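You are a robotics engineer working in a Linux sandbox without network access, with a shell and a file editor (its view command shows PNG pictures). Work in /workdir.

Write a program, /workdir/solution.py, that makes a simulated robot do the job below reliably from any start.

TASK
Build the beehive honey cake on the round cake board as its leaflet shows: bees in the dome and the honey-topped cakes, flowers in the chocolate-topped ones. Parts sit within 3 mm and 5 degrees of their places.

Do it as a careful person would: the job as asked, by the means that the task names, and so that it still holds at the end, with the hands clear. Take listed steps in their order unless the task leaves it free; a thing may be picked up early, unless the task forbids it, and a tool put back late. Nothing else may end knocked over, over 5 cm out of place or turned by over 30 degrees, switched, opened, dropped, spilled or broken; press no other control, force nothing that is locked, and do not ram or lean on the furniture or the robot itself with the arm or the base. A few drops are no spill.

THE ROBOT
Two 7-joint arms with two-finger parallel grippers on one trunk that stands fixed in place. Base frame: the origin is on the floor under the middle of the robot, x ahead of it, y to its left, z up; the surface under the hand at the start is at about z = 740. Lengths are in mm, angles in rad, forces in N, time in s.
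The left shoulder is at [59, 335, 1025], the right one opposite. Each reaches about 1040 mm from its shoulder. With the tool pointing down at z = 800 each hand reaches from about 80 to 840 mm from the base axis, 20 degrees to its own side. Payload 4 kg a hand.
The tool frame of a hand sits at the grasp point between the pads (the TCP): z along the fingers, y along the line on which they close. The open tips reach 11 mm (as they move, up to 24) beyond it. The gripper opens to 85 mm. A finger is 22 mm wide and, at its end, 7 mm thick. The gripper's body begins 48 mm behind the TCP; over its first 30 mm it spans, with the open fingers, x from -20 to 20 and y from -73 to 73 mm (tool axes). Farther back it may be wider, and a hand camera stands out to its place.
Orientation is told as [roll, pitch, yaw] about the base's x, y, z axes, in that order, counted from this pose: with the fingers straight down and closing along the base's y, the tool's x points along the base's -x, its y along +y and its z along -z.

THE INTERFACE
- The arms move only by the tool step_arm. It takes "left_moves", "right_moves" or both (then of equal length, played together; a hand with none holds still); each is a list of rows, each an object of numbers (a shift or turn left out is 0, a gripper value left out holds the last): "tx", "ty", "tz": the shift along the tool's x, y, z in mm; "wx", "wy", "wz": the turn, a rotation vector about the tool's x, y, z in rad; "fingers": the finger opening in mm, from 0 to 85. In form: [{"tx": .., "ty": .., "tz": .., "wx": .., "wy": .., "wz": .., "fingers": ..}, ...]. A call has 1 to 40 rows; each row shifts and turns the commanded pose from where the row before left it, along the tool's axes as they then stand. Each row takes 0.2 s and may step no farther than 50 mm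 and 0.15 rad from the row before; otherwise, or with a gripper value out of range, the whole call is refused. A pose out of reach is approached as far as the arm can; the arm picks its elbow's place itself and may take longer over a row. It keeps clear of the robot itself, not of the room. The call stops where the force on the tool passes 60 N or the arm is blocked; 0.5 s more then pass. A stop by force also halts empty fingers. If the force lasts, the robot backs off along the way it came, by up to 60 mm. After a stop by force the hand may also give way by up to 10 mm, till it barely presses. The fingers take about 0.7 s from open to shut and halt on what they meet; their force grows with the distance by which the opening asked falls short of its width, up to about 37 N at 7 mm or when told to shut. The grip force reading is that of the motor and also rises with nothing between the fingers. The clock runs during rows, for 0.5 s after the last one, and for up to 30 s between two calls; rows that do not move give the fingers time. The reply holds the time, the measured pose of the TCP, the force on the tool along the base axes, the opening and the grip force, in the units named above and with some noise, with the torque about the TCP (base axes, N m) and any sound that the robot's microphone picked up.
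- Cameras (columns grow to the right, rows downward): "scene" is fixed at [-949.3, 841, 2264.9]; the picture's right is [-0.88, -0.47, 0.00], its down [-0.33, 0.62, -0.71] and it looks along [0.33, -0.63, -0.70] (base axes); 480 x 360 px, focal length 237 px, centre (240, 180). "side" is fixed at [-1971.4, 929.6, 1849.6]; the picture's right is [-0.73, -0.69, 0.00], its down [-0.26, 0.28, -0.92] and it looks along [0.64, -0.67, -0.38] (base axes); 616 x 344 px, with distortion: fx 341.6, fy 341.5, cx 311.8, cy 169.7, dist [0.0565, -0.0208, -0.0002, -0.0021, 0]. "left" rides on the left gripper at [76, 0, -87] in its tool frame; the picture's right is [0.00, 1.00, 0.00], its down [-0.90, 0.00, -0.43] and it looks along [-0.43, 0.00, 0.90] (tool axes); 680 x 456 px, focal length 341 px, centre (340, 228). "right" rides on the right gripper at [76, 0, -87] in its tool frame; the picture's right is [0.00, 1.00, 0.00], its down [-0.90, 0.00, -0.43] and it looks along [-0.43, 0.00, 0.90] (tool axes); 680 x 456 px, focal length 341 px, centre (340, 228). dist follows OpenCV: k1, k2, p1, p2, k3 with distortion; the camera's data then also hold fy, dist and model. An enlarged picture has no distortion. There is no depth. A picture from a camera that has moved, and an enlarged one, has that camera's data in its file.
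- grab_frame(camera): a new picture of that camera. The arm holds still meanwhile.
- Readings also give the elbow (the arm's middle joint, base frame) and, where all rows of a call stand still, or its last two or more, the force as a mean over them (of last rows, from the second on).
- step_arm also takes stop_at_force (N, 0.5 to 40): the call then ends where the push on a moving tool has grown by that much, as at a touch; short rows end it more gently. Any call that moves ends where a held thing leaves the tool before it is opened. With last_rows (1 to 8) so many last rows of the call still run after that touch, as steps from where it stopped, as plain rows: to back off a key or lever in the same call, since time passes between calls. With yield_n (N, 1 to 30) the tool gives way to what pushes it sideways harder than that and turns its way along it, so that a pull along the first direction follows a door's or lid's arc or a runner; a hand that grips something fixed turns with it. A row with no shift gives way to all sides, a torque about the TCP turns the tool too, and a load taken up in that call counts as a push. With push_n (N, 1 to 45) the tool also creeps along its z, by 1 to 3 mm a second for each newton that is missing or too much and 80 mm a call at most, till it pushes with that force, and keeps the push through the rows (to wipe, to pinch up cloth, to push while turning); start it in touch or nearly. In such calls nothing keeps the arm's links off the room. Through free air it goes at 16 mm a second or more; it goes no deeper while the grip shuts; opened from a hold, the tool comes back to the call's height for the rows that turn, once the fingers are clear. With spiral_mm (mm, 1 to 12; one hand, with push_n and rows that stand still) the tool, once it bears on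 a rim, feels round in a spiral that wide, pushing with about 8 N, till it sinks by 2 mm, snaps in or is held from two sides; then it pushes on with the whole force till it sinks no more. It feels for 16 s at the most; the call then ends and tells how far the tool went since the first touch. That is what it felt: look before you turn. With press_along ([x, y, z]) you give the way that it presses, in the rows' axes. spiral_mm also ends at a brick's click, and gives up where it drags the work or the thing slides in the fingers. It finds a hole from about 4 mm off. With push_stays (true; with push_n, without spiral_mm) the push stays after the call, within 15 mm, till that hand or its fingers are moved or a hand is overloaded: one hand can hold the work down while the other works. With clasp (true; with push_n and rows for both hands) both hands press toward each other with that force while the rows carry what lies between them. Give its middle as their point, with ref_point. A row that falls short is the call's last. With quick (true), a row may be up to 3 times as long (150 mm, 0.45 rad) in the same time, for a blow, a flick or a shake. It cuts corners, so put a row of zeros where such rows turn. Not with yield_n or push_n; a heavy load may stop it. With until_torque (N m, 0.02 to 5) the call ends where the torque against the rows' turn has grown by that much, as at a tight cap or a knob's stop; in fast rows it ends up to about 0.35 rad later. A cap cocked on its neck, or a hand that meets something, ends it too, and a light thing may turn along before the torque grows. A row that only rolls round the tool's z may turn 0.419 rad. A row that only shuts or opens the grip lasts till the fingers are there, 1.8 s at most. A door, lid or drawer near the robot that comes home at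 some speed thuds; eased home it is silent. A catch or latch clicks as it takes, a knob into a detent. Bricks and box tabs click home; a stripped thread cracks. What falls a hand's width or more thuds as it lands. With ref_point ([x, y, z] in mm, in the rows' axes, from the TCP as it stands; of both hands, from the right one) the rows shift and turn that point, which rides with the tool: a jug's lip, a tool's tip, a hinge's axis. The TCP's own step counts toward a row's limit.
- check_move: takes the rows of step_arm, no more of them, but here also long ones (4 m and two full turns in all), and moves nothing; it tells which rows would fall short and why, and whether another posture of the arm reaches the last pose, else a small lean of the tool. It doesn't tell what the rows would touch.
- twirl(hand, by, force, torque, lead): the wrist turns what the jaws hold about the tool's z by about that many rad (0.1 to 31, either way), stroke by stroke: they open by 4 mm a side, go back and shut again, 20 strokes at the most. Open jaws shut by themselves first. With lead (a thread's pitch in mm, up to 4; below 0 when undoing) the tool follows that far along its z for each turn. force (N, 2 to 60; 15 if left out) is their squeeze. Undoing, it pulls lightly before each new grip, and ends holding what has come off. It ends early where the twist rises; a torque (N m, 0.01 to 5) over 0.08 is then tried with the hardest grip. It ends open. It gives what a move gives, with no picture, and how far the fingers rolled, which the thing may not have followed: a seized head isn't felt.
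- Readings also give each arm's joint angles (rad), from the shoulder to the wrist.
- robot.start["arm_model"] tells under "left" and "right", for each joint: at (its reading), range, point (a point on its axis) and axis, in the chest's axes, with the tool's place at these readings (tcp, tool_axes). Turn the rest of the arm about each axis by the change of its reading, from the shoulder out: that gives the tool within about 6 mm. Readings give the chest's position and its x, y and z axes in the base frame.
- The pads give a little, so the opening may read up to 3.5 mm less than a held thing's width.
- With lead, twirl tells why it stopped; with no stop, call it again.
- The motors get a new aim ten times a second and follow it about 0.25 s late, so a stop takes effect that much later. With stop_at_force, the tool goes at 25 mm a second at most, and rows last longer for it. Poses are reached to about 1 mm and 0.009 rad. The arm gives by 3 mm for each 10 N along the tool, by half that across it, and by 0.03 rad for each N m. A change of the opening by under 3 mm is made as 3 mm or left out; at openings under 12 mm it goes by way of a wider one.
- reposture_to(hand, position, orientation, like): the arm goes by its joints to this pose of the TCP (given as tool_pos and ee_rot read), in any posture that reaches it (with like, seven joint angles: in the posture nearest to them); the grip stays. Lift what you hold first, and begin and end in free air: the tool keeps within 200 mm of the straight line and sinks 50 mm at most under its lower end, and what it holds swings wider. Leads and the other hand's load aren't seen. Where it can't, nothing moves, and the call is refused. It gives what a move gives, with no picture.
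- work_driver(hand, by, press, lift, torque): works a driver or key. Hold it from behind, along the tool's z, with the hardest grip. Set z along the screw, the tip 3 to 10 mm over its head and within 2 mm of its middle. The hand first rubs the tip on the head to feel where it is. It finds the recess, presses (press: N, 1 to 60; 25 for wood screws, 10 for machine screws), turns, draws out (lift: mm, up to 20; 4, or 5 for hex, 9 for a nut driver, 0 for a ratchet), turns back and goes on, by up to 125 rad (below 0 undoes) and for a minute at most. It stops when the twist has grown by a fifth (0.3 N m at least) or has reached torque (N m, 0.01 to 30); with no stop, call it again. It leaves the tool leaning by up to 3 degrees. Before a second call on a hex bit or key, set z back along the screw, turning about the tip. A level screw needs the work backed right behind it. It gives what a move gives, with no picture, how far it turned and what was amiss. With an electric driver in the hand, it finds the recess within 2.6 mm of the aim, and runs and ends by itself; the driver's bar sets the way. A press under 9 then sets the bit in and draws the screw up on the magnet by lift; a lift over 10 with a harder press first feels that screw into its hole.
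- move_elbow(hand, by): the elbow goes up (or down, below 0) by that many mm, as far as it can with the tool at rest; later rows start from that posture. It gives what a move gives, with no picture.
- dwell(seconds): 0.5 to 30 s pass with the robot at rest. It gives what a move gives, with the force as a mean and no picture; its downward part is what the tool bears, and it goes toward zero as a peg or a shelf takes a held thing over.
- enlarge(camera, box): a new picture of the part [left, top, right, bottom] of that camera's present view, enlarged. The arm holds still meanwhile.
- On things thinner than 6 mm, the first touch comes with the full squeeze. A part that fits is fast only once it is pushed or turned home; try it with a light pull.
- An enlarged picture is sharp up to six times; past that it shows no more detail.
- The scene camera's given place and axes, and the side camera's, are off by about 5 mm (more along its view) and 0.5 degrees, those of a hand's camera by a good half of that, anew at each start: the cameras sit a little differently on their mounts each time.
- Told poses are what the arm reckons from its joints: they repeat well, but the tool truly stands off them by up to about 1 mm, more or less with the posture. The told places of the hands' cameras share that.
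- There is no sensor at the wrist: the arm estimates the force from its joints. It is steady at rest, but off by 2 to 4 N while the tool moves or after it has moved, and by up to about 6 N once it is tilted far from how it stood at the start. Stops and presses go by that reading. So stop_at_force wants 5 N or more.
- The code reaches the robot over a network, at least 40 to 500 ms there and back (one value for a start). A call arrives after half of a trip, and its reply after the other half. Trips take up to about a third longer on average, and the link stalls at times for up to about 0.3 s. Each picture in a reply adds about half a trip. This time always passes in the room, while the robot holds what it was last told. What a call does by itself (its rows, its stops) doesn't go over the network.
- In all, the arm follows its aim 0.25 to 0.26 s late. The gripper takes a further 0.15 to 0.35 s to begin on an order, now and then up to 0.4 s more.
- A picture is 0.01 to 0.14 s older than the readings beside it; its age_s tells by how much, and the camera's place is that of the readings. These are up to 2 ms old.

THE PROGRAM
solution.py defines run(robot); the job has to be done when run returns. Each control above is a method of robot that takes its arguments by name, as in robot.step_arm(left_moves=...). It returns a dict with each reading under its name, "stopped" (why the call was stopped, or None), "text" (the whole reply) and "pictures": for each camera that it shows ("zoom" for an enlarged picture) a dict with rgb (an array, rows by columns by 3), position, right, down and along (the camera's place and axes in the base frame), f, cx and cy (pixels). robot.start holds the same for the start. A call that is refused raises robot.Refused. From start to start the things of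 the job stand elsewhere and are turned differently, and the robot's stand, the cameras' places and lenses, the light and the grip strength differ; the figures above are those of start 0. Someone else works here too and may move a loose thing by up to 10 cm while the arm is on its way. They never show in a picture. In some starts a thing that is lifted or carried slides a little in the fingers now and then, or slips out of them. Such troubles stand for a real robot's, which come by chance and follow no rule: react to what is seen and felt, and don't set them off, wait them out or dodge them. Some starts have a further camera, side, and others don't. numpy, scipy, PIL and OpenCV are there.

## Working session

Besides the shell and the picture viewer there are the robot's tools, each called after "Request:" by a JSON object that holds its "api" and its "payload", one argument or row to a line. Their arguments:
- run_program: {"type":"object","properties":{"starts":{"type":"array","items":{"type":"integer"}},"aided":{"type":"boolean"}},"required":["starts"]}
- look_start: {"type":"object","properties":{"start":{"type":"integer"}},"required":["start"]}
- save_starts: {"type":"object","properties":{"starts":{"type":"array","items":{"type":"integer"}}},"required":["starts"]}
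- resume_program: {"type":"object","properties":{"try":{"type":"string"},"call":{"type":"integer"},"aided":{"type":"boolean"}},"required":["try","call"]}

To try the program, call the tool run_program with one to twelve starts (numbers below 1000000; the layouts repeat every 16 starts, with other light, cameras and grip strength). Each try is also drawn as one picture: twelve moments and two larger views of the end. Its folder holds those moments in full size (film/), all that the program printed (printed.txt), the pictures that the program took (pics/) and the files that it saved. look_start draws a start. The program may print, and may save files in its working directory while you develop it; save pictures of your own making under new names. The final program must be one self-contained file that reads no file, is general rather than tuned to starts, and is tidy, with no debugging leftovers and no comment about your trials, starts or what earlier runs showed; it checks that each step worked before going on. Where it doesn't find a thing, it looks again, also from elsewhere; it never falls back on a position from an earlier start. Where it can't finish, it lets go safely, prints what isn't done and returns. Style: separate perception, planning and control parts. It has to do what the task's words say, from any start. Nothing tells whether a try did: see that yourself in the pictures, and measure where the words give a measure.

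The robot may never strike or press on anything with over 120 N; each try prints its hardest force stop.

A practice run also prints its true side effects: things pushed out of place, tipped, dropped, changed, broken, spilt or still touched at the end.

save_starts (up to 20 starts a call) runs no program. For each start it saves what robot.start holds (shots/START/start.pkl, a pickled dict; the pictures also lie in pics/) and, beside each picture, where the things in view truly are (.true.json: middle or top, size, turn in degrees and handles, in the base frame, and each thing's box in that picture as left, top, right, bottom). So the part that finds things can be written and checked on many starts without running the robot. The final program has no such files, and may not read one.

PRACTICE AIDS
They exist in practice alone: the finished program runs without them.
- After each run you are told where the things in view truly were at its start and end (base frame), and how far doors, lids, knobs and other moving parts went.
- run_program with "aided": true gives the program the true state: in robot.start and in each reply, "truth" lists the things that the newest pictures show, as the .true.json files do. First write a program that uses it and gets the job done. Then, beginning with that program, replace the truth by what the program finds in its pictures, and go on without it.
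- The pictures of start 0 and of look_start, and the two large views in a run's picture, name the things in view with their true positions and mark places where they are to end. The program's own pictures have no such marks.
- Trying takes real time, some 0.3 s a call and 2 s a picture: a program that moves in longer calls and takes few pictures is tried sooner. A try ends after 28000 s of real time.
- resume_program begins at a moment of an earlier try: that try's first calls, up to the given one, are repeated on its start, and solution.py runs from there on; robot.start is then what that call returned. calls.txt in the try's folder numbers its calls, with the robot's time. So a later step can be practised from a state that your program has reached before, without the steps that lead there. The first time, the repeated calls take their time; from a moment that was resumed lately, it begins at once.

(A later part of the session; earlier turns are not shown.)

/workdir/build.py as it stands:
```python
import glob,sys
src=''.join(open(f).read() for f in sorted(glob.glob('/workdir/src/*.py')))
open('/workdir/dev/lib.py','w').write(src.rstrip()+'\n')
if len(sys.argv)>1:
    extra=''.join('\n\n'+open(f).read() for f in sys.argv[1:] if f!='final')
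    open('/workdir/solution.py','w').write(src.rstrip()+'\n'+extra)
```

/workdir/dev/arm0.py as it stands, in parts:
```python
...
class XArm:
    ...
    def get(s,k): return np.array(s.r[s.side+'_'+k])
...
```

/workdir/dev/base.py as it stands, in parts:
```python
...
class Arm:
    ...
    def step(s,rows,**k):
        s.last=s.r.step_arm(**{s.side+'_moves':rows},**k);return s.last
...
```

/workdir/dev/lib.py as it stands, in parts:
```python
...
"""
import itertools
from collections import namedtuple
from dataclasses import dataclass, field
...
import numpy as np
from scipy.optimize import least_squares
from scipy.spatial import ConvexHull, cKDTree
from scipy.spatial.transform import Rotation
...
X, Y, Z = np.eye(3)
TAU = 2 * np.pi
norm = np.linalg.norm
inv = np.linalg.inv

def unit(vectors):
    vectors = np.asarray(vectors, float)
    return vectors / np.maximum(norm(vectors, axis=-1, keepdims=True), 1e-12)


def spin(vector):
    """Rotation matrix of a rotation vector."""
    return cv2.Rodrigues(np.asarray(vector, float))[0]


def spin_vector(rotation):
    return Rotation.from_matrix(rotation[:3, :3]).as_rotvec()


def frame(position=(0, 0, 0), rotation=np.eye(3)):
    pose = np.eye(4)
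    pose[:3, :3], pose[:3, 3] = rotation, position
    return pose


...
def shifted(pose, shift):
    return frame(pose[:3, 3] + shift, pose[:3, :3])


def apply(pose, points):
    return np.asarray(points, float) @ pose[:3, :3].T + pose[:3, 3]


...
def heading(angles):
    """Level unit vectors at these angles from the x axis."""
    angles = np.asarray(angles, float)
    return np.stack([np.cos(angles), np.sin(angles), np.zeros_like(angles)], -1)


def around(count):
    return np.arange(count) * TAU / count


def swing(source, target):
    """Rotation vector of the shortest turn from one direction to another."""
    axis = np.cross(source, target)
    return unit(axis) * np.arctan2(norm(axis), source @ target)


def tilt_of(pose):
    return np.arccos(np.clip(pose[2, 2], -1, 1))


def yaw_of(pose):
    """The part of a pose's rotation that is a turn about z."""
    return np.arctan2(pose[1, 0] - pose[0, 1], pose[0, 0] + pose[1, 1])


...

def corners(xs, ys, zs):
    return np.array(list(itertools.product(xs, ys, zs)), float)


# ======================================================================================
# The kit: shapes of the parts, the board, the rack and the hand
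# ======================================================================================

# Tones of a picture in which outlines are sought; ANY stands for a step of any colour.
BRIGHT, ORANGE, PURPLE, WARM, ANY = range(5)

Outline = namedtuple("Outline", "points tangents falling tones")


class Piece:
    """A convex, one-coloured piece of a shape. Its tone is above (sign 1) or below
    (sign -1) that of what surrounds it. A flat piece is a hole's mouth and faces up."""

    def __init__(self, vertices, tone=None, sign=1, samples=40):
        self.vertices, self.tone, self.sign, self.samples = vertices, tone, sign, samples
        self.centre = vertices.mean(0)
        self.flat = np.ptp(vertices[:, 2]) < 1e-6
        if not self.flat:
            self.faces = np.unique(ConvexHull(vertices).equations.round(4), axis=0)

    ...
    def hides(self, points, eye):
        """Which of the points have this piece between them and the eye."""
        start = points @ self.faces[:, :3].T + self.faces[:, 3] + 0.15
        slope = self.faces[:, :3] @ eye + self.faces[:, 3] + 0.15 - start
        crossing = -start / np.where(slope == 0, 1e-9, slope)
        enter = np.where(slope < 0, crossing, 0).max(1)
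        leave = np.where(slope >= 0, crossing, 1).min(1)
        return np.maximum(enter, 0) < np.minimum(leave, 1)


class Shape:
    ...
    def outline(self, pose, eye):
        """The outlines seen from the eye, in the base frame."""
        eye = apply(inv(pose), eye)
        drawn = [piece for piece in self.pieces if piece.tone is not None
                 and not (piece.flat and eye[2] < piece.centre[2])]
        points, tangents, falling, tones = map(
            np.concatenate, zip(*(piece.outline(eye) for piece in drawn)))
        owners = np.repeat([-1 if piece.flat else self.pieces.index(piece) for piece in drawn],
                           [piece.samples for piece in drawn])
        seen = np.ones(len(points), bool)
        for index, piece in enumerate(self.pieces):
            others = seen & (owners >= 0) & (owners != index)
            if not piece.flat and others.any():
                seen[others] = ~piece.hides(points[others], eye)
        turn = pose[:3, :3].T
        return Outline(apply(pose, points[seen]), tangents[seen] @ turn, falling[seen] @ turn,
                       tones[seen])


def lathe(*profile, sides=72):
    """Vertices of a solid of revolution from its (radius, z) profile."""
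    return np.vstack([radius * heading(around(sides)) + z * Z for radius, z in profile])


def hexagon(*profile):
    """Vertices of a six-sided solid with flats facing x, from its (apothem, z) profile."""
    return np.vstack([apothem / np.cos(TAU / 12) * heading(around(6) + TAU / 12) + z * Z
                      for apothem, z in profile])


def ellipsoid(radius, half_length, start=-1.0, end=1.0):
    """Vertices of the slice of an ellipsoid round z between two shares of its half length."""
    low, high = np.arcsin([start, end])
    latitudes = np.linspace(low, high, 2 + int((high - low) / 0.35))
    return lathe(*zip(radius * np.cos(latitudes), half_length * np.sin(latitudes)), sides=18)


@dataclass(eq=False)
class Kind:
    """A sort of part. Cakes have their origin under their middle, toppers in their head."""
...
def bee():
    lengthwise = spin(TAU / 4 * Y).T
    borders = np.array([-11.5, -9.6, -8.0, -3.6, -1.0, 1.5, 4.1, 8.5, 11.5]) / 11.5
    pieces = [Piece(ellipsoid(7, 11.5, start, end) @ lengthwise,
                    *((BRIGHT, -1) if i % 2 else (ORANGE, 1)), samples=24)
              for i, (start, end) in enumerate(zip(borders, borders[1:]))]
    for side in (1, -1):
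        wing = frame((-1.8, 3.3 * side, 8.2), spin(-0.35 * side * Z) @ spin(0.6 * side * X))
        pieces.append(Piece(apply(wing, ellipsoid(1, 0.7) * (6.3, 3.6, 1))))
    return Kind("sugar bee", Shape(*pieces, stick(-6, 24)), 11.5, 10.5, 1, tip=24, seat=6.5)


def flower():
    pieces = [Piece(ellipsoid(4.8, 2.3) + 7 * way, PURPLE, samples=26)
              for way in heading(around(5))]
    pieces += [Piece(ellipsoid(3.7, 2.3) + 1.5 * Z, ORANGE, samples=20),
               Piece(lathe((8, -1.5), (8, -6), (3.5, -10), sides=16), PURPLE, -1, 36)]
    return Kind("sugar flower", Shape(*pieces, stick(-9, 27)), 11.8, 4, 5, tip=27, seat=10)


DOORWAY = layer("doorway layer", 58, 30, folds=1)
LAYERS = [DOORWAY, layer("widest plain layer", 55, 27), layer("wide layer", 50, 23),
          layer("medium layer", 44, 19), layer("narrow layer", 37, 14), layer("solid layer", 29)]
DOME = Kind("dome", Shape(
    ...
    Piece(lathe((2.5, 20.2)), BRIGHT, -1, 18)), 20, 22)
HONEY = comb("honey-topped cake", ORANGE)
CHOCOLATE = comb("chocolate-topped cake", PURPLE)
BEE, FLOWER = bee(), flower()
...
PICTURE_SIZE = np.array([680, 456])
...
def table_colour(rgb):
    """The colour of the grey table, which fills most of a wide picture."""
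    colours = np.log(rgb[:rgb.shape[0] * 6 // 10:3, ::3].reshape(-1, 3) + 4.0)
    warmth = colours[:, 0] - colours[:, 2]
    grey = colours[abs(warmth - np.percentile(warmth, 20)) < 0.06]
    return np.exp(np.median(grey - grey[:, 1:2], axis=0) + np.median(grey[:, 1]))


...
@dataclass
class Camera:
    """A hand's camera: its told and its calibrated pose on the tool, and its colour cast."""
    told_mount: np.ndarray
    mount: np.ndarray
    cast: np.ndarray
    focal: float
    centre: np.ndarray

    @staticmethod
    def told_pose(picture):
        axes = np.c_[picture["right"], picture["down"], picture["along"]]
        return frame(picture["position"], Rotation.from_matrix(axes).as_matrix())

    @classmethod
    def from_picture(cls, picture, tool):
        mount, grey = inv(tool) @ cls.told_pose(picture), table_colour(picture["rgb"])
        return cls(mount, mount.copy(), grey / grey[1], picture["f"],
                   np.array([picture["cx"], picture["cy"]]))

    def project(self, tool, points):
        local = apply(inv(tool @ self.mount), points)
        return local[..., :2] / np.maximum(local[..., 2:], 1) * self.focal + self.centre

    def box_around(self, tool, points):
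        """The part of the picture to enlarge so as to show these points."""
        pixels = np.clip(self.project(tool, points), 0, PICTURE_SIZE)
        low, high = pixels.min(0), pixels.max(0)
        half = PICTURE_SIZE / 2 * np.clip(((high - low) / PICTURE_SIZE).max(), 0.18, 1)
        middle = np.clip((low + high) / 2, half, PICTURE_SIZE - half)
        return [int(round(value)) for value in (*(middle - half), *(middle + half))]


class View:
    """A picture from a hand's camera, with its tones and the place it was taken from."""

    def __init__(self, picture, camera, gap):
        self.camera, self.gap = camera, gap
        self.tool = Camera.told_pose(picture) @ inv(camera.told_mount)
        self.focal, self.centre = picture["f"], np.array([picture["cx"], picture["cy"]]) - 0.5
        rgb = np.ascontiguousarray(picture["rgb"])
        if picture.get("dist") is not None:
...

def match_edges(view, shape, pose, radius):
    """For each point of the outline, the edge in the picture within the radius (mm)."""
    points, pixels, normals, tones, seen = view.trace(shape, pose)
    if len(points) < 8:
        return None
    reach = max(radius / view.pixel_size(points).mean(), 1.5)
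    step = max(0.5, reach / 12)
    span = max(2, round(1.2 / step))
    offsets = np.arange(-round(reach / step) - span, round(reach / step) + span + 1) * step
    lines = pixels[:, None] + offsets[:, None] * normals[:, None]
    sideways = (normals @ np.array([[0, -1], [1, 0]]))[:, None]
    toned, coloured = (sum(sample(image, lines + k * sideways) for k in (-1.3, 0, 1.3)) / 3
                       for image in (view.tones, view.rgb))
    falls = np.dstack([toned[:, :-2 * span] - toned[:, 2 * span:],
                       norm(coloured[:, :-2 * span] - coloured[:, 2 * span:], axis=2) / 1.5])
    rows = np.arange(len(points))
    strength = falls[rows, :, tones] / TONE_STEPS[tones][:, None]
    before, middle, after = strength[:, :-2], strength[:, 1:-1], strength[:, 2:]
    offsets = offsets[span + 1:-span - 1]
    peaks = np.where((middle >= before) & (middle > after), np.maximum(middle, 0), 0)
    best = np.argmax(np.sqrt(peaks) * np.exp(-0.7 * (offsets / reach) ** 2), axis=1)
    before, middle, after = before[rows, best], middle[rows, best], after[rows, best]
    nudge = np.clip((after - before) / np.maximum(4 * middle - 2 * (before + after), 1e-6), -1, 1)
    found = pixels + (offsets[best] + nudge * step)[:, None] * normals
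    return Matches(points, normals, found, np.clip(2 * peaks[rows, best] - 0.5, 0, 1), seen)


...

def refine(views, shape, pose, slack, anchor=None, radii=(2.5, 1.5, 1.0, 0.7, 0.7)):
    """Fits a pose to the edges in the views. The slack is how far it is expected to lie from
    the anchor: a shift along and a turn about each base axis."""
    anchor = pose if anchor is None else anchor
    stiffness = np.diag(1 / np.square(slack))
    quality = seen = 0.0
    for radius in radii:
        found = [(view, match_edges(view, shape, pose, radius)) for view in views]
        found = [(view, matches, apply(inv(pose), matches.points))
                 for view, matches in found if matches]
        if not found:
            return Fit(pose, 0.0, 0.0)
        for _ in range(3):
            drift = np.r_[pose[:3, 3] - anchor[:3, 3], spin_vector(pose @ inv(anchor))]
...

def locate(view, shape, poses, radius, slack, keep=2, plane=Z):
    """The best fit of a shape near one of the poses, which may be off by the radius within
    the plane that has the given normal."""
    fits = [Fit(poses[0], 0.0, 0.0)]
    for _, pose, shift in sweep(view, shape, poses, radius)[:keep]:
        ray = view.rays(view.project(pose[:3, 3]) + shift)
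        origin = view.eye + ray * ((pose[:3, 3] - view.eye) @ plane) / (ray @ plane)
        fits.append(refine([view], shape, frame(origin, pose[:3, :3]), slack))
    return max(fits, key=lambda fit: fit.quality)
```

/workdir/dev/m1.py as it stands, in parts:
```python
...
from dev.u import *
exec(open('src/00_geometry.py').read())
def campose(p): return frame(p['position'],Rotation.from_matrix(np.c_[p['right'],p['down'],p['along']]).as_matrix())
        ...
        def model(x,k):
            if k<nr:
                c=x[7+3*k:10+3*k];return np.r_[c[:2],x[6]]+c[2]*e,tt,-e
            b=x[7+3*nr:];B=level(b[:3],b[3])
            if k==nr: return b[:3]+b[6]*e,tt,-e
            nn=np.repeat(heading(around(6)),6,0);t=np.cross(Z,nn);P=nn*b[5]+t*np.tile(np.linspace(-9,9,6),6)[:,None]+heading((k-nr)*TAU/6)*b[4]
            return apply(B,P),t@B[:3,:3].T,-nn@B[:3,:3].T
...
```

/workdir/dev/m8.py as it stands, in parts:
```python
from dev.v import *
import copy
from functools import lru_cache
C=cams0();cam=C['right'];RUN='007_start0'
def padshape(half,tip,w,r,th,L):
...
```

```bash
cd /workdir
mkdir -p old; cp -r src old/src_v0; cp dev/lib.py old/lib_v0.py
python3 - <<'E'
import re
s=open('src/00_geometry.py').read()
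s=s.replace("import itertools\n","import copy\nimport itertools\n").replace("from scipy.optimize import least_squares\n","").replace("ConvexHull, cKDTree","ConvexHull")
s=s.replace('''TAU = 2 * np.pi
''','''TAU = 2 * np.pi
DEGREE = TAU / 360
''')
s=s.replace('''def corners(xs, ys, zs):
    return np.array(list(itertools.product(xs, ys, zs)), float)
''','''def corners(xs, ys, zs):
    return np.array(list(itertools.product(xs, ys, zs)), float)


def glide(start, end, stride, turns=0, via=None):
    """Poses from start to end in steps no longer than the stride, optionally by way of a point.
    The z axis swings the short way; the twist about it gets that many extra turns."""
    lean = swing(start[:3, 2], end[:3, 2])
    twist = yaw_of((spin(lean) @ start[:3, :3]).T @ end[:3, :3]) + turns * TAU
    points = np.array([start[:3, 3], start[:3, 3] if via is None else via, end[:3, 3]])
    run = np.r_[0, np.cumsum(norm(np.diff(points, axis=0), axis=1) + 1e-6)]
    count = int(max(run[-1] / stride, np.hypot(norm(lean), twist) / 0.14)) + 1
    return [frame([np.interp(share * run[-1], run, values) for values in points.T],
                  spin(share * lean) @ start[:3, :3] @ spin(share * twist * Z))
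            for share in np.arange(1, count + 1) / count]
''')
open('src/00_geometry.py','w').write(s)
E
cat > src/10_kit.py <<'E'
# ======================================================================================
# The kit: shapes of the parts, the board, the rack and the hand
# ======================================================================================

TABLE = 740.0
BOARD_HEIGHT, POCKET_CIRCLE, POCKET_DEPTH = 26, 91, 5
RACK_HEIGHT, RACK_HOLES = 24, np.outer(np.arange(-3, 4), 45 * X)

# Tones of a picture in which outlines are sought; ANY stands for a step of any colour.
BRIGHT, ORANGE, PURPLE, WARM, ANY = range(5)

Outline = namedtuple("Outline", "points tangents falling tones")


class Piece:
    """A convex, one-coloured piece of a shape. Its tone is above (sign 1) or below
    (sign -1) that of what surrounds it. A flat piece is a hole's mouth and faces up."""

    def __init__(self, vertices, tone=None, sign=1, samples=40):
        self.vertices, self.tone, self.sign, self.samples = vertices, tone, sign, samples
        self.centre = vertices.mean(0)
        self.flat = np.ptp(vertices[:, 2]) < 1e-6
        if not self.flat:
            self.faces = np.unique(ConvexHull(vertices).equations.round(4), axis=0)

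    def outline(self, eye):
        along = unit(self.centre - eye)
        across = unit(np.cross(along, np.eye(3)[np.argmin(abs(along))]))
        rays = self.vertices - eye
        image = rays @ np.c_[across, np.cross(along, across)] / (rays @ along)[:, None]
        hull = cv2.convexHull(np.float32(1000 * image), returnPoints=False).ravel()
        loop = np.r_[hull, hull[0]]
        run = np.r_[0, np.cumsum(norm(np.diff(image[loop], axis=0), axis=1))]
        at = np.interp((np.arange(self.samples) + 0.5) / self.samples * run[-1],
                       run, np.arange(len(loop)))
        first, second = (self.vertices[loop[at.astype(int) + i]] for i in (0, 1))
        points = first + (at % 1)[:, None] * (second - first)
        return Outline(points, unit(second - first), self.sign * unit(points - self.centre),
                       np.full(self.samples, self.tone))

    def hides(self, points, eye):
        """Which of the points have this piece between them and the eye."""
        start = points @ self.faces[:, :3].T + self.faces[:, 3] + 0.15
        slope = self.faces[:, :3] @ eye + self.faces[:, 3] + 0.15 - start
        crossing = -start / np.where(slope == 0, 1e-9, slope)
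        enter = np.where(slope < 0, crossing, 0).max(1)
        leave = np.where(slope >= 0, crossing, 1).min(1)
        return np.maximum(enter, 0) < np.minimum(leave, 1)


class Shape:
    WAYS = unit(np.vstack([Z, -Z, *(heading(around(24)) + rise * Z
                                    for rise in (-1.7, -0.6, 0, 0.6, 1.7))]))

    def __init__(self, *pieces):
        self.pieces = pieces
        cloud = np.vstack([piece.vertices for piece in pieces])
        self.reach = norm(cloud, axis=1).max()
        self.extents = (self.WAYS @ cloud.T).max(1)
        self.hull = Piece(cloud[np.unique(np.argmax(self.WAYS @ cloud.T, axis=1))])

    def distance(self, pose, points):
        """How far points lie outside the shape's hull."""
        return (apply(inv(pose), points) @ self.WAYS.T - self.extents).max(-1)

    def squashed(self, way, share):
        """The shape pressed to a share of its width along a level direction."""
        press = np.eye(3) - (1 - share) * np.outer(way, way)
        return Shape(*(Piece(piece.vertices @ press, piece.tone, piece.sign, piece.samples)
                       for piece in self.pieces))

    def outline(self, pose, eye):
        """The outlines seen from the eye, in the base frame."""
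        eye = apply(inv(pose), eye)
        drawn = [piece for piece in self.pieces if piece.tone is not None]
        points, tangents, falling, tones = map(
            np.concatenate, zip(*(piece.outline(eye) for piece in drawn)))
        counts = [piece.samples for piece in drawn]
        owners = np.repeat([-1 if piece.flat else self.pieces.index(piece) for piece in drawn],
                           counts)
        seen = np.repeat([not piece.flat or unit(eye - piece.centre)[2] > 0.3
                          for piece in drawn], counts)
        for index, piece in enumerate(self.pieces):
            others = seen & (owners >= 0) & (owners != index)
            if not piece.flat and others.any():
                seen[others] = ~piece.hides(points[others], eye)
        turn = pose[:3, :3].T
        return Outline(apply(pose, points[seen]), tangents[seen] @ turn, falling[seen] @ turn,
                       tones[seen])


def lathe(*profile, sides=72):
    """Vertices of a solid of revolution from its (radius, z) profile."""
    return np.vstack([radius * heading(around(sides)) + z * Z for radius, z in profile])


def hexagon(*profile):
    """Vertices of a six-sided solid with flats facing x, from its (apothem, z) profile."""
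    return np.vstack([apothem / np.cos(TAU / 12) * heading(around(6) + TAU / 12) + z * Z
                      for apothem, z in profile])


def ellipsoid(radius, half_length, start=-1.0, end=1.0):
    """Vertices of the slice of an ellipsoid round z between two shares of its half length."""
    low, high = np.arcsin([start, end])
    latitudes = np.linspace(low, high, 2 + int((high - low) / 0.35))
    return lathe(*zip(radius * np.cos(latitudes), half_length * np.sin(latitudes)), sides=18)


def rests(height, yaws=(0.0,), lie=np.eye(3)):
    """Poses in which a thing rests on a surface, with its origin at that height."""
    return [frame(height * Z, spin(yaw * Z) @ lie) for yaw in yaws]


@dataclass(eq=False)
class Kind:
    """A sort of thing. Cakes have their origin under their middle, toppers in their head,
    the board and the rack in the middle of their top."""
    name: str
    shape: Shape
    radius: float
    height: float            # of the top over the origin
    cue: Piece               # its rough outline from above, as it rests on a surface
    rests: list
    count: int = 1
    folds: int = 0           # its symmetry about z; 0 if it is round
    bore: float = 0.0        # radius of a ring's hole
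    tip: float = 0.0         # depth of a topper's point under the origin
    seat: float = 0.0        # height of a topper's origin over the mouth of its hole


def layer(name, radius, bore=0.0, folds=0):
    pieces = [Piece(lathe((radius - 0.9, 14.2), (radius - 2.4, 16)), BRIGHT, samples=60),
              Piece(lathe((radius - 1, 0), (radius, 2), (radius, 12.5), sides=24))]
    if bore:
        pieces.append(Piece(lathe((bore - 0.2, 16)), BRIGHT, -1, 60))
    return Kind(name, Shape(*pieces), radius, 16, Piece(lathe((radius - 1, 15)), BRIGHT, 1, 120),
                rests(0), folds=folds, bore=bore)


def dome():
    profile = (19.3, 0), (20, 1), (20, 10), (18.5, 15), (15.5, 19), (11, 21.3), (4.2, 22)
    shape = Shape(Piece(lathe(*profile), ORANGE, samples=60),
                  Piece(lathe((4.3, 22)), BRIGHT, -1, 18))
    return Kind("dome", shape, 20, 22, Piece(lathe((20.5, 10)), ORANGE, 1, 60), rests(0))


def comb(name, tone):
    shape = Shape(Piece(hexagon((21.55, 29.2), (21.55, 30.8), (20.35, 32)), tone, samples=72),
                  Piece(hexagon((21.5, 0), (21.5, 28))),
                  Piece(hexagon((3.87, 32)), BRIGHT, -1, 18))
    return Kind(name, shape, 22, 32, Piece(lathe((23, 30)), tone, 1, 60),
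                rests(0, around(36)[:6]), count=3, folds=6)


def stick(top, tip):
    return Piece(lathe((2, top), (2, 1.5 - tip), (1.2, -tip), sides=16), ANY, samples=44)


def bee():
    lengthwise = spin(TAU / 4 * Y).T
    borders = np.array([-11.5, -9.6, -8.0, -3.6, -1.0, 1.5, 4.1, 8.5, 11.5]) / 11.5
    pieces = [Piece(ellipsoid(7, 11.5, start, end) @ lengthwise,
                    *((BRIGHT, -1) if i % 2 else (ORANGE, 1)), samples=24)
              for i, (start, end) in enumerate(zip(borders, borders[1:]))]
    for side in (1, -1):
        wing = frame((-1.8, 3.3 * side, 8.2), spin(-0.35 * side * Z) @ spin(0.6 * side * X))
        pieces.append(Piece(apply(wing, ellipsoid(1, 0.7) * (6.3, 3.6, 1))))
    lying = [pose for side in (1, -1) for pose in rests(7, around(16), spin(side * TAU / 4 * X))]
    return Kind("sugar bee", Shape(*pieces, stick(-6, 24)), 11.5, 10.5,
                Piece(lathe((8.5, 8)), ORANGE), lying + rests(24, around(12)),
                count=4, folds=1, tip=24, seat=6.5)


def flower():
    pieces = [Piece(ellipsoid(4.8, 2.3) + 7 * way, PURPLE, samples=26)
              for way in heading(around(5))]
    pieces += [Piece(ellipsoid(3.7, 2.3) + 1.5 * Z, ORANGE, samples=20),
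               Piece(lathe((8, -1.5), (8, -6), (3.5, -10), sides=16), PURPLE, -1, 36)]
    lying = [pose for roll in (0, TAU / 10)
             for pose in rests(10, around(16), spin(72 * DEGREE * Y) @ spin(roll * Z))]
    return Kind("sugar flower", Shape(*pieces, stick(-9, 27)), 11.2, 4,
                Piece(lathe((10, 27)), PURPLE), rests(27, around(20)[:4]) + lying,
                count=3, folds=5, tip=27, seat=10)


def board():
    rim = lathe((125.4, -BOARD_HEIGHT), (126.4, -24), (126.4, -1), (125.4, 0), sides=120)
    shape = Shape(Piece(rim, WARM, samples=90), Piece(lathe((59.6, -0.5)), BRIGHT, -1, 72),
                  *(Piece(hexagon((23, -0.5)) + POCKET_CIRCLE * way, BRIGHT, -1, 36)
                    for way in heading(around(6))))
    return Kind("board", shape, 126, 0, Piece(lathe((128, 20)), WARM, 1, 160),
                rests(BOARD_HEIGHT, np.arange(-120, -60, 3) * DEGREE), folds=6)


def rack():
    sides = (-155, 155), (-19, 19)
    shape = Shape(Piece(corners(*sides, (-RACK_HEIGHT, 0)), WARM, samples=90),
                  *(Piece(lathe((2.4, 0), sides=16) + hole, BRIGHT, -1, 12) for hole in RACK_HOLES))
    return Kind("rack", shape, 155, 0, Piece(corners(*sides, (RACK_HEIGHT,)), ORANGE, 1, 160),
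                rests(RACK_HEIGHT, np.arange(-4, 5) * DEGREE), folds=2)


DOORWAY = layer("doorway layer", 58, 30, folds=1)
LAYERS = [DOORWAY, layer("widest plain layer", 55, 27), layer("wide layer", 50, 23),
          layer("medium layer", 44, 19), layer("narrow layer", 37, 14), layer("solid layer", 29)]
HONEY, CHOCOLATE = comb("honey-topped cake", ORANGE), comb("chocolate-topped cake", PURPLE)
DOME, BEE, FLOWER, BOARD, RACK = dome(), bee(), flower(), board(), rack()
KINDS = [BOARD, RACK, *LAYERS, HONEY, CHOCOLATE, DOME, BEE, FLOWER]


@dataclass(eq=False)
class Thing:
    kind: Kind
    pose: np.ndarray
    base: "Thing" = None     # what it was put on or into; None on the table

    @property
    def position(self):
        return self.pose[:3, 3]

    @property
    def hull(self):
        return apply(self.pose, self.kind.shape.hull.vertices)


E
cat > src/15_hand.py <<'E'
FULL_GAP = 85.0
POINTING_DOWN = np.diag([-1.0, 1.0, -1.0])


def fingertip(gap):
    """How far the fingertips reach beyond the TCP at an opening."""
    return np.interp(gap, (0, 15, 30, 45, 60, 72, 85), (24.3, 24.2, 23.4, 21.7, 18.9, 15.7, 11))


def pad_shape(gap):
    """Both pads in the tool frame, as they look, with their rounded ends."""
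    end = fingertip(gap) + 1.5
    profile = [(6 + 5 * np.cos(angle), end - 5 + 5 * np.sin(angle))
               for angle in np.linspace(0, TAU / 4, 6)] + [(11, end - 37)]
    pad = np.vstack([corners((-x, x), gap / 2 + np.array([0.15, 6.75]), (z,)) for x, z in profile])
    return Shape(*(Piece(pad * (1, side, 1), ANY, samples=80) for side in (1, -1)))


def finger_hulls(gap):
    """Convex point sets, in the tool frame, that cover the gripper in its own camera's view."""
    tip, half = fingertip(gap), gap / 2
    finger = [corners((-11, 11), (half, half + 7), (tip - 38, tip + 1)),
              corners((-10, 10), (half + 6, half + 15), (tip - 38, tip - 5)),
              np.vstack([corners((-20, 20), (half - 2, half + 18), (tip - 54, tip - 36)),
                         corners((-20, 20), (4, 22), (-82, -70))]),
              np.vstack([corners((-15, 15), (half + 10, half + 33), (tip - 60, tip - 42)),
                         corners((-15, 15), (45, 75), (-85, -80))])]
    palm = corners((-20, 20), (-42, 42), (-75, -50))
    return [palm] + [points * (1, side, 1) for points in finger for side in (1, -1)]


def hand_balls(gap):
    """Balls (x, y, z, radius) in the tool frame that cover the hand, its camera and the wrist."""
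    tip, half = fingertip(gap), gap / 2
    paired = [(x, half + 3.5, tip - 3.5, 3.5) for x in (-8, -2.7, 2.7, 8)]
    paired += [(x, half + 6.5, tip - up, 7) for x in (-5, 5) for up in (12, 22, 32)]
    paired += [(x, half + out, tip - up, 14) for x in (-6, 6) for out, up in ((8, 50), (19, 56))]
    paired += [(0, 34 + half / 2, -56, 19), (0, 55, -80, 20), (0, 20, -70, 24), (57, 24, -152, 30)]
    single = [(83, 0, -98, 24), (52, 0, -108, 24), (-38, 0, -99, 23), (0, 0, -100, 36),
              (0, 0, -135, 42), (0, 0, -180, 48), (0, 0, -240, 52), (0, 0, -310, 60)]
    return np.vstack([paired, np.array(paired) * (1, -1, 1, 1), single])


E
python3 - <<'E'
s=open('/workdir/src/20_vision.py').read()
a=s.index('@dataclass\nclass Camera');b=s.index('def match_edges')
new='''class Camera:
    """A hand's camera: its pose on the tool, its lens and its colour cast."""

    def __init__(self, picture, tool):
        axes = Rotation.from_matrix(np.c_[picture["right"], picture["down"], picture["along"]])
        self.mount = inv(tool) @ frame(picture["position"], axes.as_matrix())
        self.focal, self.centre = picture["f"], np.array([picture["cx"], picture["cy"]])
        grey = table_colour(picture["rgb"])
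        self.cast = grey / grey[1]

    def box_around(self, tool, points, margin):
        """The part of the picture to enlarge so as to show these points and a margin (mm)."""
        local = apply(inv(tool @ self.mount), points)
        scale = self.focal / np.maximum(local[:, 2:], 1)
        low = np.clip(((local[:, :2] - margin) * scale + self.centre).min(0), 0, PICTURE_SIZE)
        high = np.clip(((local[:, :2] + margin) * scale + self.centre).max(0), 0, PICTURE_SIZE)
        half = PICTURE_SIZE / 2 * np.clip(((high - low) / PICTURE_SIZE).max(), 0.18, 1)
        middle = np.clip((low + high) / 2, half, PICTURE_SIZE - half)
        return [int(round(value)) for value in (*(middle - half), *(middle + half))]


class View:
    """A picture from a hand's camera, with its tones and the place it was taken from."""

    def __init__(self, picture, camera, tool, gap):
        self.camera, self.tool, self.gap, self.screens = camera, tool, gap, []
        self.focal, self.centre = picture["f"], np.array([picture["cx"], picture["cy"]]) - 0.5
        self.lens = np.array([[self.focal, 0, self.centre[0]], [0, self.focal, self.centre[1]], Z])
        rgb = np.ascontiguousarray(picture["rgb"])
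        if picture.get("dist") is not None:
            lens = self.lens.copy()
            lens[1, 1] = picture["fy"]
            rgb = cv2.undistort(rgb, lens, np.array(picture["dist"], float), None, self.lens)
        self.size = np.array(rgb.shape[1::-1])
        self.rgb = cv2.GaussianBlur(np.float32((rgb + 4.0) / camera.cast), (0, 0), 0.7)
        red, green, blue = cv2.split(self.rgb)
        redness, yellowness = np.log(red / green), np.log(green / blue)
        self.tones = cv2.merge([green, red - blue, np.clip(redness - yellowness, -0.25, 0.3),
                                np.clip(redness + yellowness, -0.1, 0.35)])
        self.clear = self._clear_of_gripper()

    @property
    def pose(self):
        return self.tool @ self.camera.mount

    @property
    def eye(self):
        return self.pose[:3, 3]

    def _clear_of_gripper(self):
        mask = np.ones(self.size[::-1], np.uint8)
        for hull in finger_hulls(self.gap):
            self.blank(mask, apply(self.tool, hull))
        return cv2.erode(mask, np.ones((7, 7), np.uint8))

    def blank(self, mask, points):
        cv2.fillConvexPoly(mask, cv2.convexHull(np.int32(self.project(points).round())), 0)

    def changed(self, **fields):
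        view = copy.copy(self)
        vars(view).update(fields)
        return view

    def screened(self, subject, things):
        """This view, knowing that the other things may hide parts of the subject."""
        sight = unit(subject.position - self.eye)
        return self.changed(screens=[
            thing for thing in things if thing is not subject
            and norm(np.cross(thing.position - self.eye, sight))
            < thing.kind.shape.reach + subject.kind.shape.reach])

    def project(self, points):
        local = apply(inv(self.pose), points)
        return local[..., :2] / np.maximum(local[..., 2:], 1) * self.focal + self.centre

    def rays(self, pixels):
        flat = (np.asarray(pixels, float) - self.centre) / self.focal
        return unit(np.concatenate([flat, np.ones_like(flat[..., :1])], -1) @ self.pose[:3, :3].T)

    def at_height(self, points, z):
        """The points moved along their lines of sight to a height."""
        rays = points - self.eye
        return self.eye + rays * (z - self.eye[2]) / rays[..., 2:]

    def pixel_size(self, points):
        return np.maximum((points - self.eye) @ self.pose[:3, 2], 1) / self.focal

    def shows(self, points):
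        """Which points lie in the picture, and behind neither the gripper nor a screen."""
        pixels = self.project(points)
        inside = ((pixels > 3) & (pixels < self.size - 4)).all(-1)
        columns, rows = np.clip(pixels, 0, self.size - 1).astype(int).T
        between = abs(apply(inv(self.tool), points)[:, 1]) < self.gap / 2 - 1
        near = norm(points - self.tool[:3, 3], axis=1) < 55
        shown = inside & ((self.clear[rows, columns] > 0) | between & near)
        for thing in self.screens:
            back = inv(thing.pose)
            shown &= ~thing.kind.shape.hull.hides(apply(back, points), apply(back, self.eye))
        return shown

    def trace(self, shape, pose):
        """A shape's outline here: points, pixels, normals along which the tone falls, tones,
        and the share of the outline that is in view."""
        points, tangents, falling, tones = shape.outline(pose, self.eye)
        pixels, ahead, beside = self.project(
            np.stack([points, points + 0.1 * tangents, points + 0.1 * falling]))
        normals = unit(ahead - pixels) @ np.array([[0, -1], [1, 0]])
        normals *= np.where(((beside - pixels) * normals).sum(1) < 0, -1, 1)[:, None]
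        seen = self.shows(points)
        return points[seen], pixels[seen], normals[seen], tones[seen], np.r_[seen, 0].mean()


'''
s=s[:a]+new+s[b:]
s=s.replace('''def refine(views, shape, pose, slack, anchor=None, radii=(2.5, 1.5, 1.0, 0.7, 0.7)):
    """Fits a pose to the edges in the views. The slack is how far it is expected to lie from
    the anchor: a shift along and a turn about each base axis."""
    anchor = pose if anchor is None else anchor
    stiffness = np.diag(1 / np.square(slack))
''','''def slack(shifts, turns, axes=np.eye(3)):
    """The stiffness of a guess that may be off by so much along and about the axes."""
    turned = np.kron(np.eye(2), axes)
    return turned / np.square([*shifts, *turns]) @ turned.T


def refine(views, shape, pose, stiffness, anchor=None, radii=(2.5, 1.5, 1.0, 0.7, 0.7)):
    """Fits a pose to the edges in the views, tied to the anchor with that stiffness."""
    anchor = pose if anchor is None else anchor
''')
s=s.replace("def locate(view, shape, poses, radius, slack, keep=2, plane=Z):","def locate(view, shape, poses, radius, stiffness, keep=2, plane=Z):").replace("frame(origin, pose[:3, :3]), slack))","frame(origin, pose[:3, :3]), stiffness))")
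s=s.rstrip()+'''


def calibrate(camera, views):
    """Corrects the camera's pose on the tool from views of its own pads. Gives the fit."""
    views = [view.changed(tool=np.eye(4), clear=np.ones_like(view.clear)) for view in views]
    pads = pad_shape(views[0].gap)
    rough = max((refine(views, pads, frame(shift), slack((5, 5, 5), (0.003,) * 3), radii=(4, 3, 2, 1))
                 for shift in corners((-3, 3), (-3, 3), (0,))), key=lambda fit: fit.quality)
    fit = refine(views, pads, rough.pose, slack((5, 5, 5), (0.03,) * 3), radii=(1.2, 0.8, 0.5, 0.4))
    camera.mount = inv(fit.pose) @ camera.mount
    return fit


'''
open('/workdir/src/20_vision.py','w').write(s)
E
cat > src/30_arm_model.py <<'E'
# ======================================================================================
# Planning
# ======================================================================================


class Linkage:
    """An arm's joints and links, from the robot's own model of them."""

    SWIVEL = 0.35            # how far the elbow should hang outward of straight up

    def __init__(self, model, chest):
        self.zero, self.limits = np.array(model["at"]), np.array(model["range"])
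        self.points, self.axes = apply(chest, model["point"]), unit(model["axis"]) @ chest[:3, :3].T
        self.tool = chest @ frame(model["tcp"], np.array(model["tool_axes"]).T)
        self.shoulder = self.points[1]
        self.outward = np.sign(self.shoulder[1] - chest[1, 3])
        chain = np.vstack([self.points[[1, 3, 5]], self.tool[:3, 3]])
        self.upper, self.fore, self.hand = norm(np.diff(chain, axis=0), axis=1)

    def forward(self, joints):
        """The tool's pose at these joint angles, and the Jacobian (m and rad)."""
        moved, axes, points = np.eye(4), [], []
        for axis, point, angle in zip(self.axes, self.points, joints - self.zero):
            axes.append(moved[:3, :3] @ axis)
            points.append(apply(moved, point))
            turn = spin(angle * axis)
            moved = moved @ frame(point - turn @ point, turn)
        tool = moved @ self.tool
        return tool, np.c_[np.cross(axes, tool[:3, 3] - points) / 1000, axes].T

    def follow(self, joints, poses):
        """The joint angles after the tool has passed these poses, or None if it cannot."""
        for pose in poses:
            before = joints
            for _ in range(2):
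                tool, rates = self.forward(joints)
                error = np.r_[(pose[:3, 3] - tool[:3, 3]) / 1000, spin_vector(pose @ inv(tool))]
                joints = joints + rates.T @ np.linalg.solve(rates @ rates.T + 1e-5 * np.eye(6), error)
            if self.play(joints) < min(0.1, self.play(before) - 0.02) or norm(joints - before) > 1:
                return None
        return joints

    def play(self, joints):
        """How far the joints are from their nearest limit, and the elbow from straight."""
        return min(*(joints - self.limits[:, 0]), *(self.limits[:, 1] - joints), joints[3] - 0.15)

    def wrist(self, tools):
        return tools[..., :3, 3] - self.hand * tools[..., :3, 2]

    def elbow(self, tools, swivel):
        span = self.wrist(tools) - self.shoulder
        length, along = norm(span, axis=-1, keepdims=True), unit(span)
        foot = (self.upper ** 2 - self.fore ** 2 + length ** 2) / (2 * length)
        up = unit(Z - along * along[..., 2:])
        aside = np.cos(swivel) * up + np.sin(swivel) * self.outward * np.cross(up, along)
        return self.shoulder + foot * along + aside * np.sqrt(np.maximum(self.upper ** 2 - foot ** 2, 0))

    def strain(self, tools):
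        """How awkward these tool poses are for the arm: 0 at ease, infinite out of reach."""
        wrist = self.wrist(tools)
        stretch = norm(wrist - self.shoulder, axis=-1) / (self.upper + self.fore)
        forearm = unit(wrist - self.elbow(tools, self.SWIVEL))
        bend = np.arccos(np.clip((forearm * tools[..., :3, 2]).sum(-1), -1, 1))
        strain = (np.interp(stretch, (0.39, 0.5, 0.9, 0.96, 0.985), (2, 0, 0, 0.5, 2))
                  + np.interp(bend, (0, 0.55, 1.6, 1.9), (2.5, 0, 0, 2)))
        return np.where((stretch > 0.39) & (stretch < 0.985) & (bend < 1.9), strain, np.inf)


E
cat > src/40_control.py <<'E'
# ======================================================================================
# Control
# ======================================================================================


class Mishap(Exception):
    """A move did not go as planned; the job looks again and plans anew."""


class Arm:
    """One arm with its gripper and camera. Both arms share one dict of the latest readings."""

    def __init__(self, robot, side, readings):
        self.robot, self.side, self.readings = robot, side, readings
        chest = frame(readings["chest position"], np.array(readings["chest axes"]).T)
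        self.linkage = Linkage(readings["arm_model"][side], chest)
        self.aim = self.pose
        self.camera = Camera(robot.grab_frame(camera=side)["pictures"][side], self.pose)

    def read(self, name):
        return np.array(self.readings[f"{self.side}_{name}"], float)

    @property
    def pose(self):
        turn = Rotation.from_euler("xyz", self.read("ee_rot")).as_matrix()
        return frame(self.read("tool_pos"), turn @ POINTING_DOWN)

    @property
    def joints(self):
        return self.read("joint angles")

    @property
    def gap(self):
        return float(self.read("finger_gap"))

    def play(self, rows):
        reply = self.robot.step_arm(**{f"{self.side}_moves": rows})
        self.readings.update(reply)
        if reply["stopped"] or "commanded pose is now" in reply["text"]:
            self.aim = self.pose
            raise Mishap(reply["stopped"] or "the arm fell short")

    def follow(self, poses, gap=None):
        """Moves through the poses, one a row, and lets the arm come to rest."""
        rows = []
        for pose in poses:
            step, self.aim = inv(self.aim) @ pose, pose
            rows.append(dict(zip(("tx", "ty", "tz", "wx", "wy", "wz"),
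                                 map(float, (*step[:3, 3], *spin_vector(step))))))
        rows += [{}, {}]
        if gap is not None:
            rows[0]["fingers"] = float(gap)
        for first in range(0, len(rows), 40):
            self.play(rows[first:first + 40])

    def move(self, goal, stride=20.0, gap=None):
        self.follow(glide(self.aim, goal, stride), gap)

    def set_gap(self, gap):
        self.play([{"fingers": float(np.clip(gap, 0, FULL_GAP))}])

    def raise_elbow(self):
        """Brings the elbow back up if it has drifted down to one side."""
        low, high = (self.linkage.elbow(self.pose, swivel)[2] - self.read("elbow")[2]
                     for swivel in (0.75, Linkage.SWIVEL))
        if low > 0 and high > 25:
            self.readings.update(self.robot.move_elbow(hand=self.side, by=float(high)))
            self.aim = self.pose

    def look(self, points=None, margin=12.0):
        """A new view: the whole picture, or the part that shows these points."""
        if points is None:
            picture = self.robot.grab_frame(camera=self.side)["pictures"][self.side]
        else:
            box = self.camera.box_around(self.pose, points, margin)
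            picture = self.robot.enlarge(camera=self.side, box=box)["pictures"]["zoom"]
        return View(picture, self.camera, self.pose, self.gap)


E
cat > dev/rec.py <<'E'
import pickle,time
np.set_printoptions(precision=2,suppress=True,linewidth=200)
class Recorder:
    def __init__(s,robot):
        s.robot=robot;s.start=robot.start;s.Refused=robot.Refused;s.last={k:v for k,v in robot.start.items() if k not in('pictures','arm_model')};s.n=0;s.calls=0;s.truth=robot.start.get('truth')
    def __getattr__(s,name):
        def call(**k):
            r=getattr(s.robot,name)(**k);s.calls+=1
            if r.get('pictures'):
                s.truth=r.get('truth');pic=dict(list(r['pictures'].values())[0]);pic['png']=cv2.imencode('.png',pic.pop('rgb'))[1]
                pickle.dump(dict(pic=pic,side=k['camera'],r=s.last,truth=s.truth,call=s.calls),open('p%03d.pkl'%s.n,'wb'));s.n+=1
            elif 'time' in r: s.last={k:v for k,v in r.items() if k!='pictures'}
            return r
        return call
def fs(f): return '%s yaw %.1f tilt %.1f q %.2f seen %.2f'%(f.pose[:3,3],np.degrees(yaw_of(f.pose)),np.degrees(tilt_of(f.pose)),f.quality,f.seen)
E
cat > dev/e2.py <<'E'
def go(a,goal,gap=None):
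    for k in sorted((0,1,-1),key=abs):
        P=glide(a.aim,goal,45,k);q=a.linkage.follow(a.joints,P)
        if q is not None: break
    else: print('no way',goal[:3,3]);return
    a.follow(P,gap);print(a.side,goal[:3,3],a.pose[:3,3]-goal[:3,3],a.joints,'pred err %.2f'%abs(q-a.joints).max(),'elbow',a.read('elbow'),a.linkage.elbow(goal,.35),'strain %.1f'%a.linkage.strain(goal))
def run(robot):
    robot=Recorder(robot);rd=dict(robot.start);A={s:Arm(robot,s,rd) for s in('left','right')}
    go(A['left'],frame((400,470,1040),POINTING_DOWN))
    for s,ys in (('right',(-400,-80)),('left',(470,170))):
        a=A[s]
        def pads(): return [a.look(apply(a.pose,p.vertices),5) for p in pad_shape(85).pieces]
        V=pads()
        for i,(x,yaw,lean) in enumerate(((400,0,0),(620,TAU/2,0),(740,TAU/2,.55))):
            for y in (ys[::-1] if (i+(s=='right'))%2 else ys):
                G=frame((x,y,1030),spin(-lean*Y)@spin(yaw*Z)@POINTING_DOWN)
                go(a,G,0);a.look();a.move(shifted(G,40*Y),45);a.look()
        go(a,frame((400,470*a.linkage.outward,1040),spin(TAU/2*Z)@POINTING_DOWN),85)
        V+=pads()
        m=a.camera.mount
        for W in (V[:2],V[2:],V):
            a.camera.mount=m;f=calibrate(a.camera,W);print('cal',s,f.pose[:3,3],1000*spin_vector(f.pose),round(f.quality,2))
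        for by in (-60,200):
            r=robot.move_elbow(hand=s,by=by);rd.update(r);a.aim=a.pose;print('elbow',by,a.read('elbow'),a.pose[:3,3],a.joints,r['stopped'],r['time'],[l for l in r['text'].split('\n') if not l.startswith(('left_','right_','chest'))])
E
python3 build.py dev/rec.py dev/e2.py; time python3 -c "import solution"
```

```text
real	0m0.754s
user	0m0.565s
sys	0m0.066s
```

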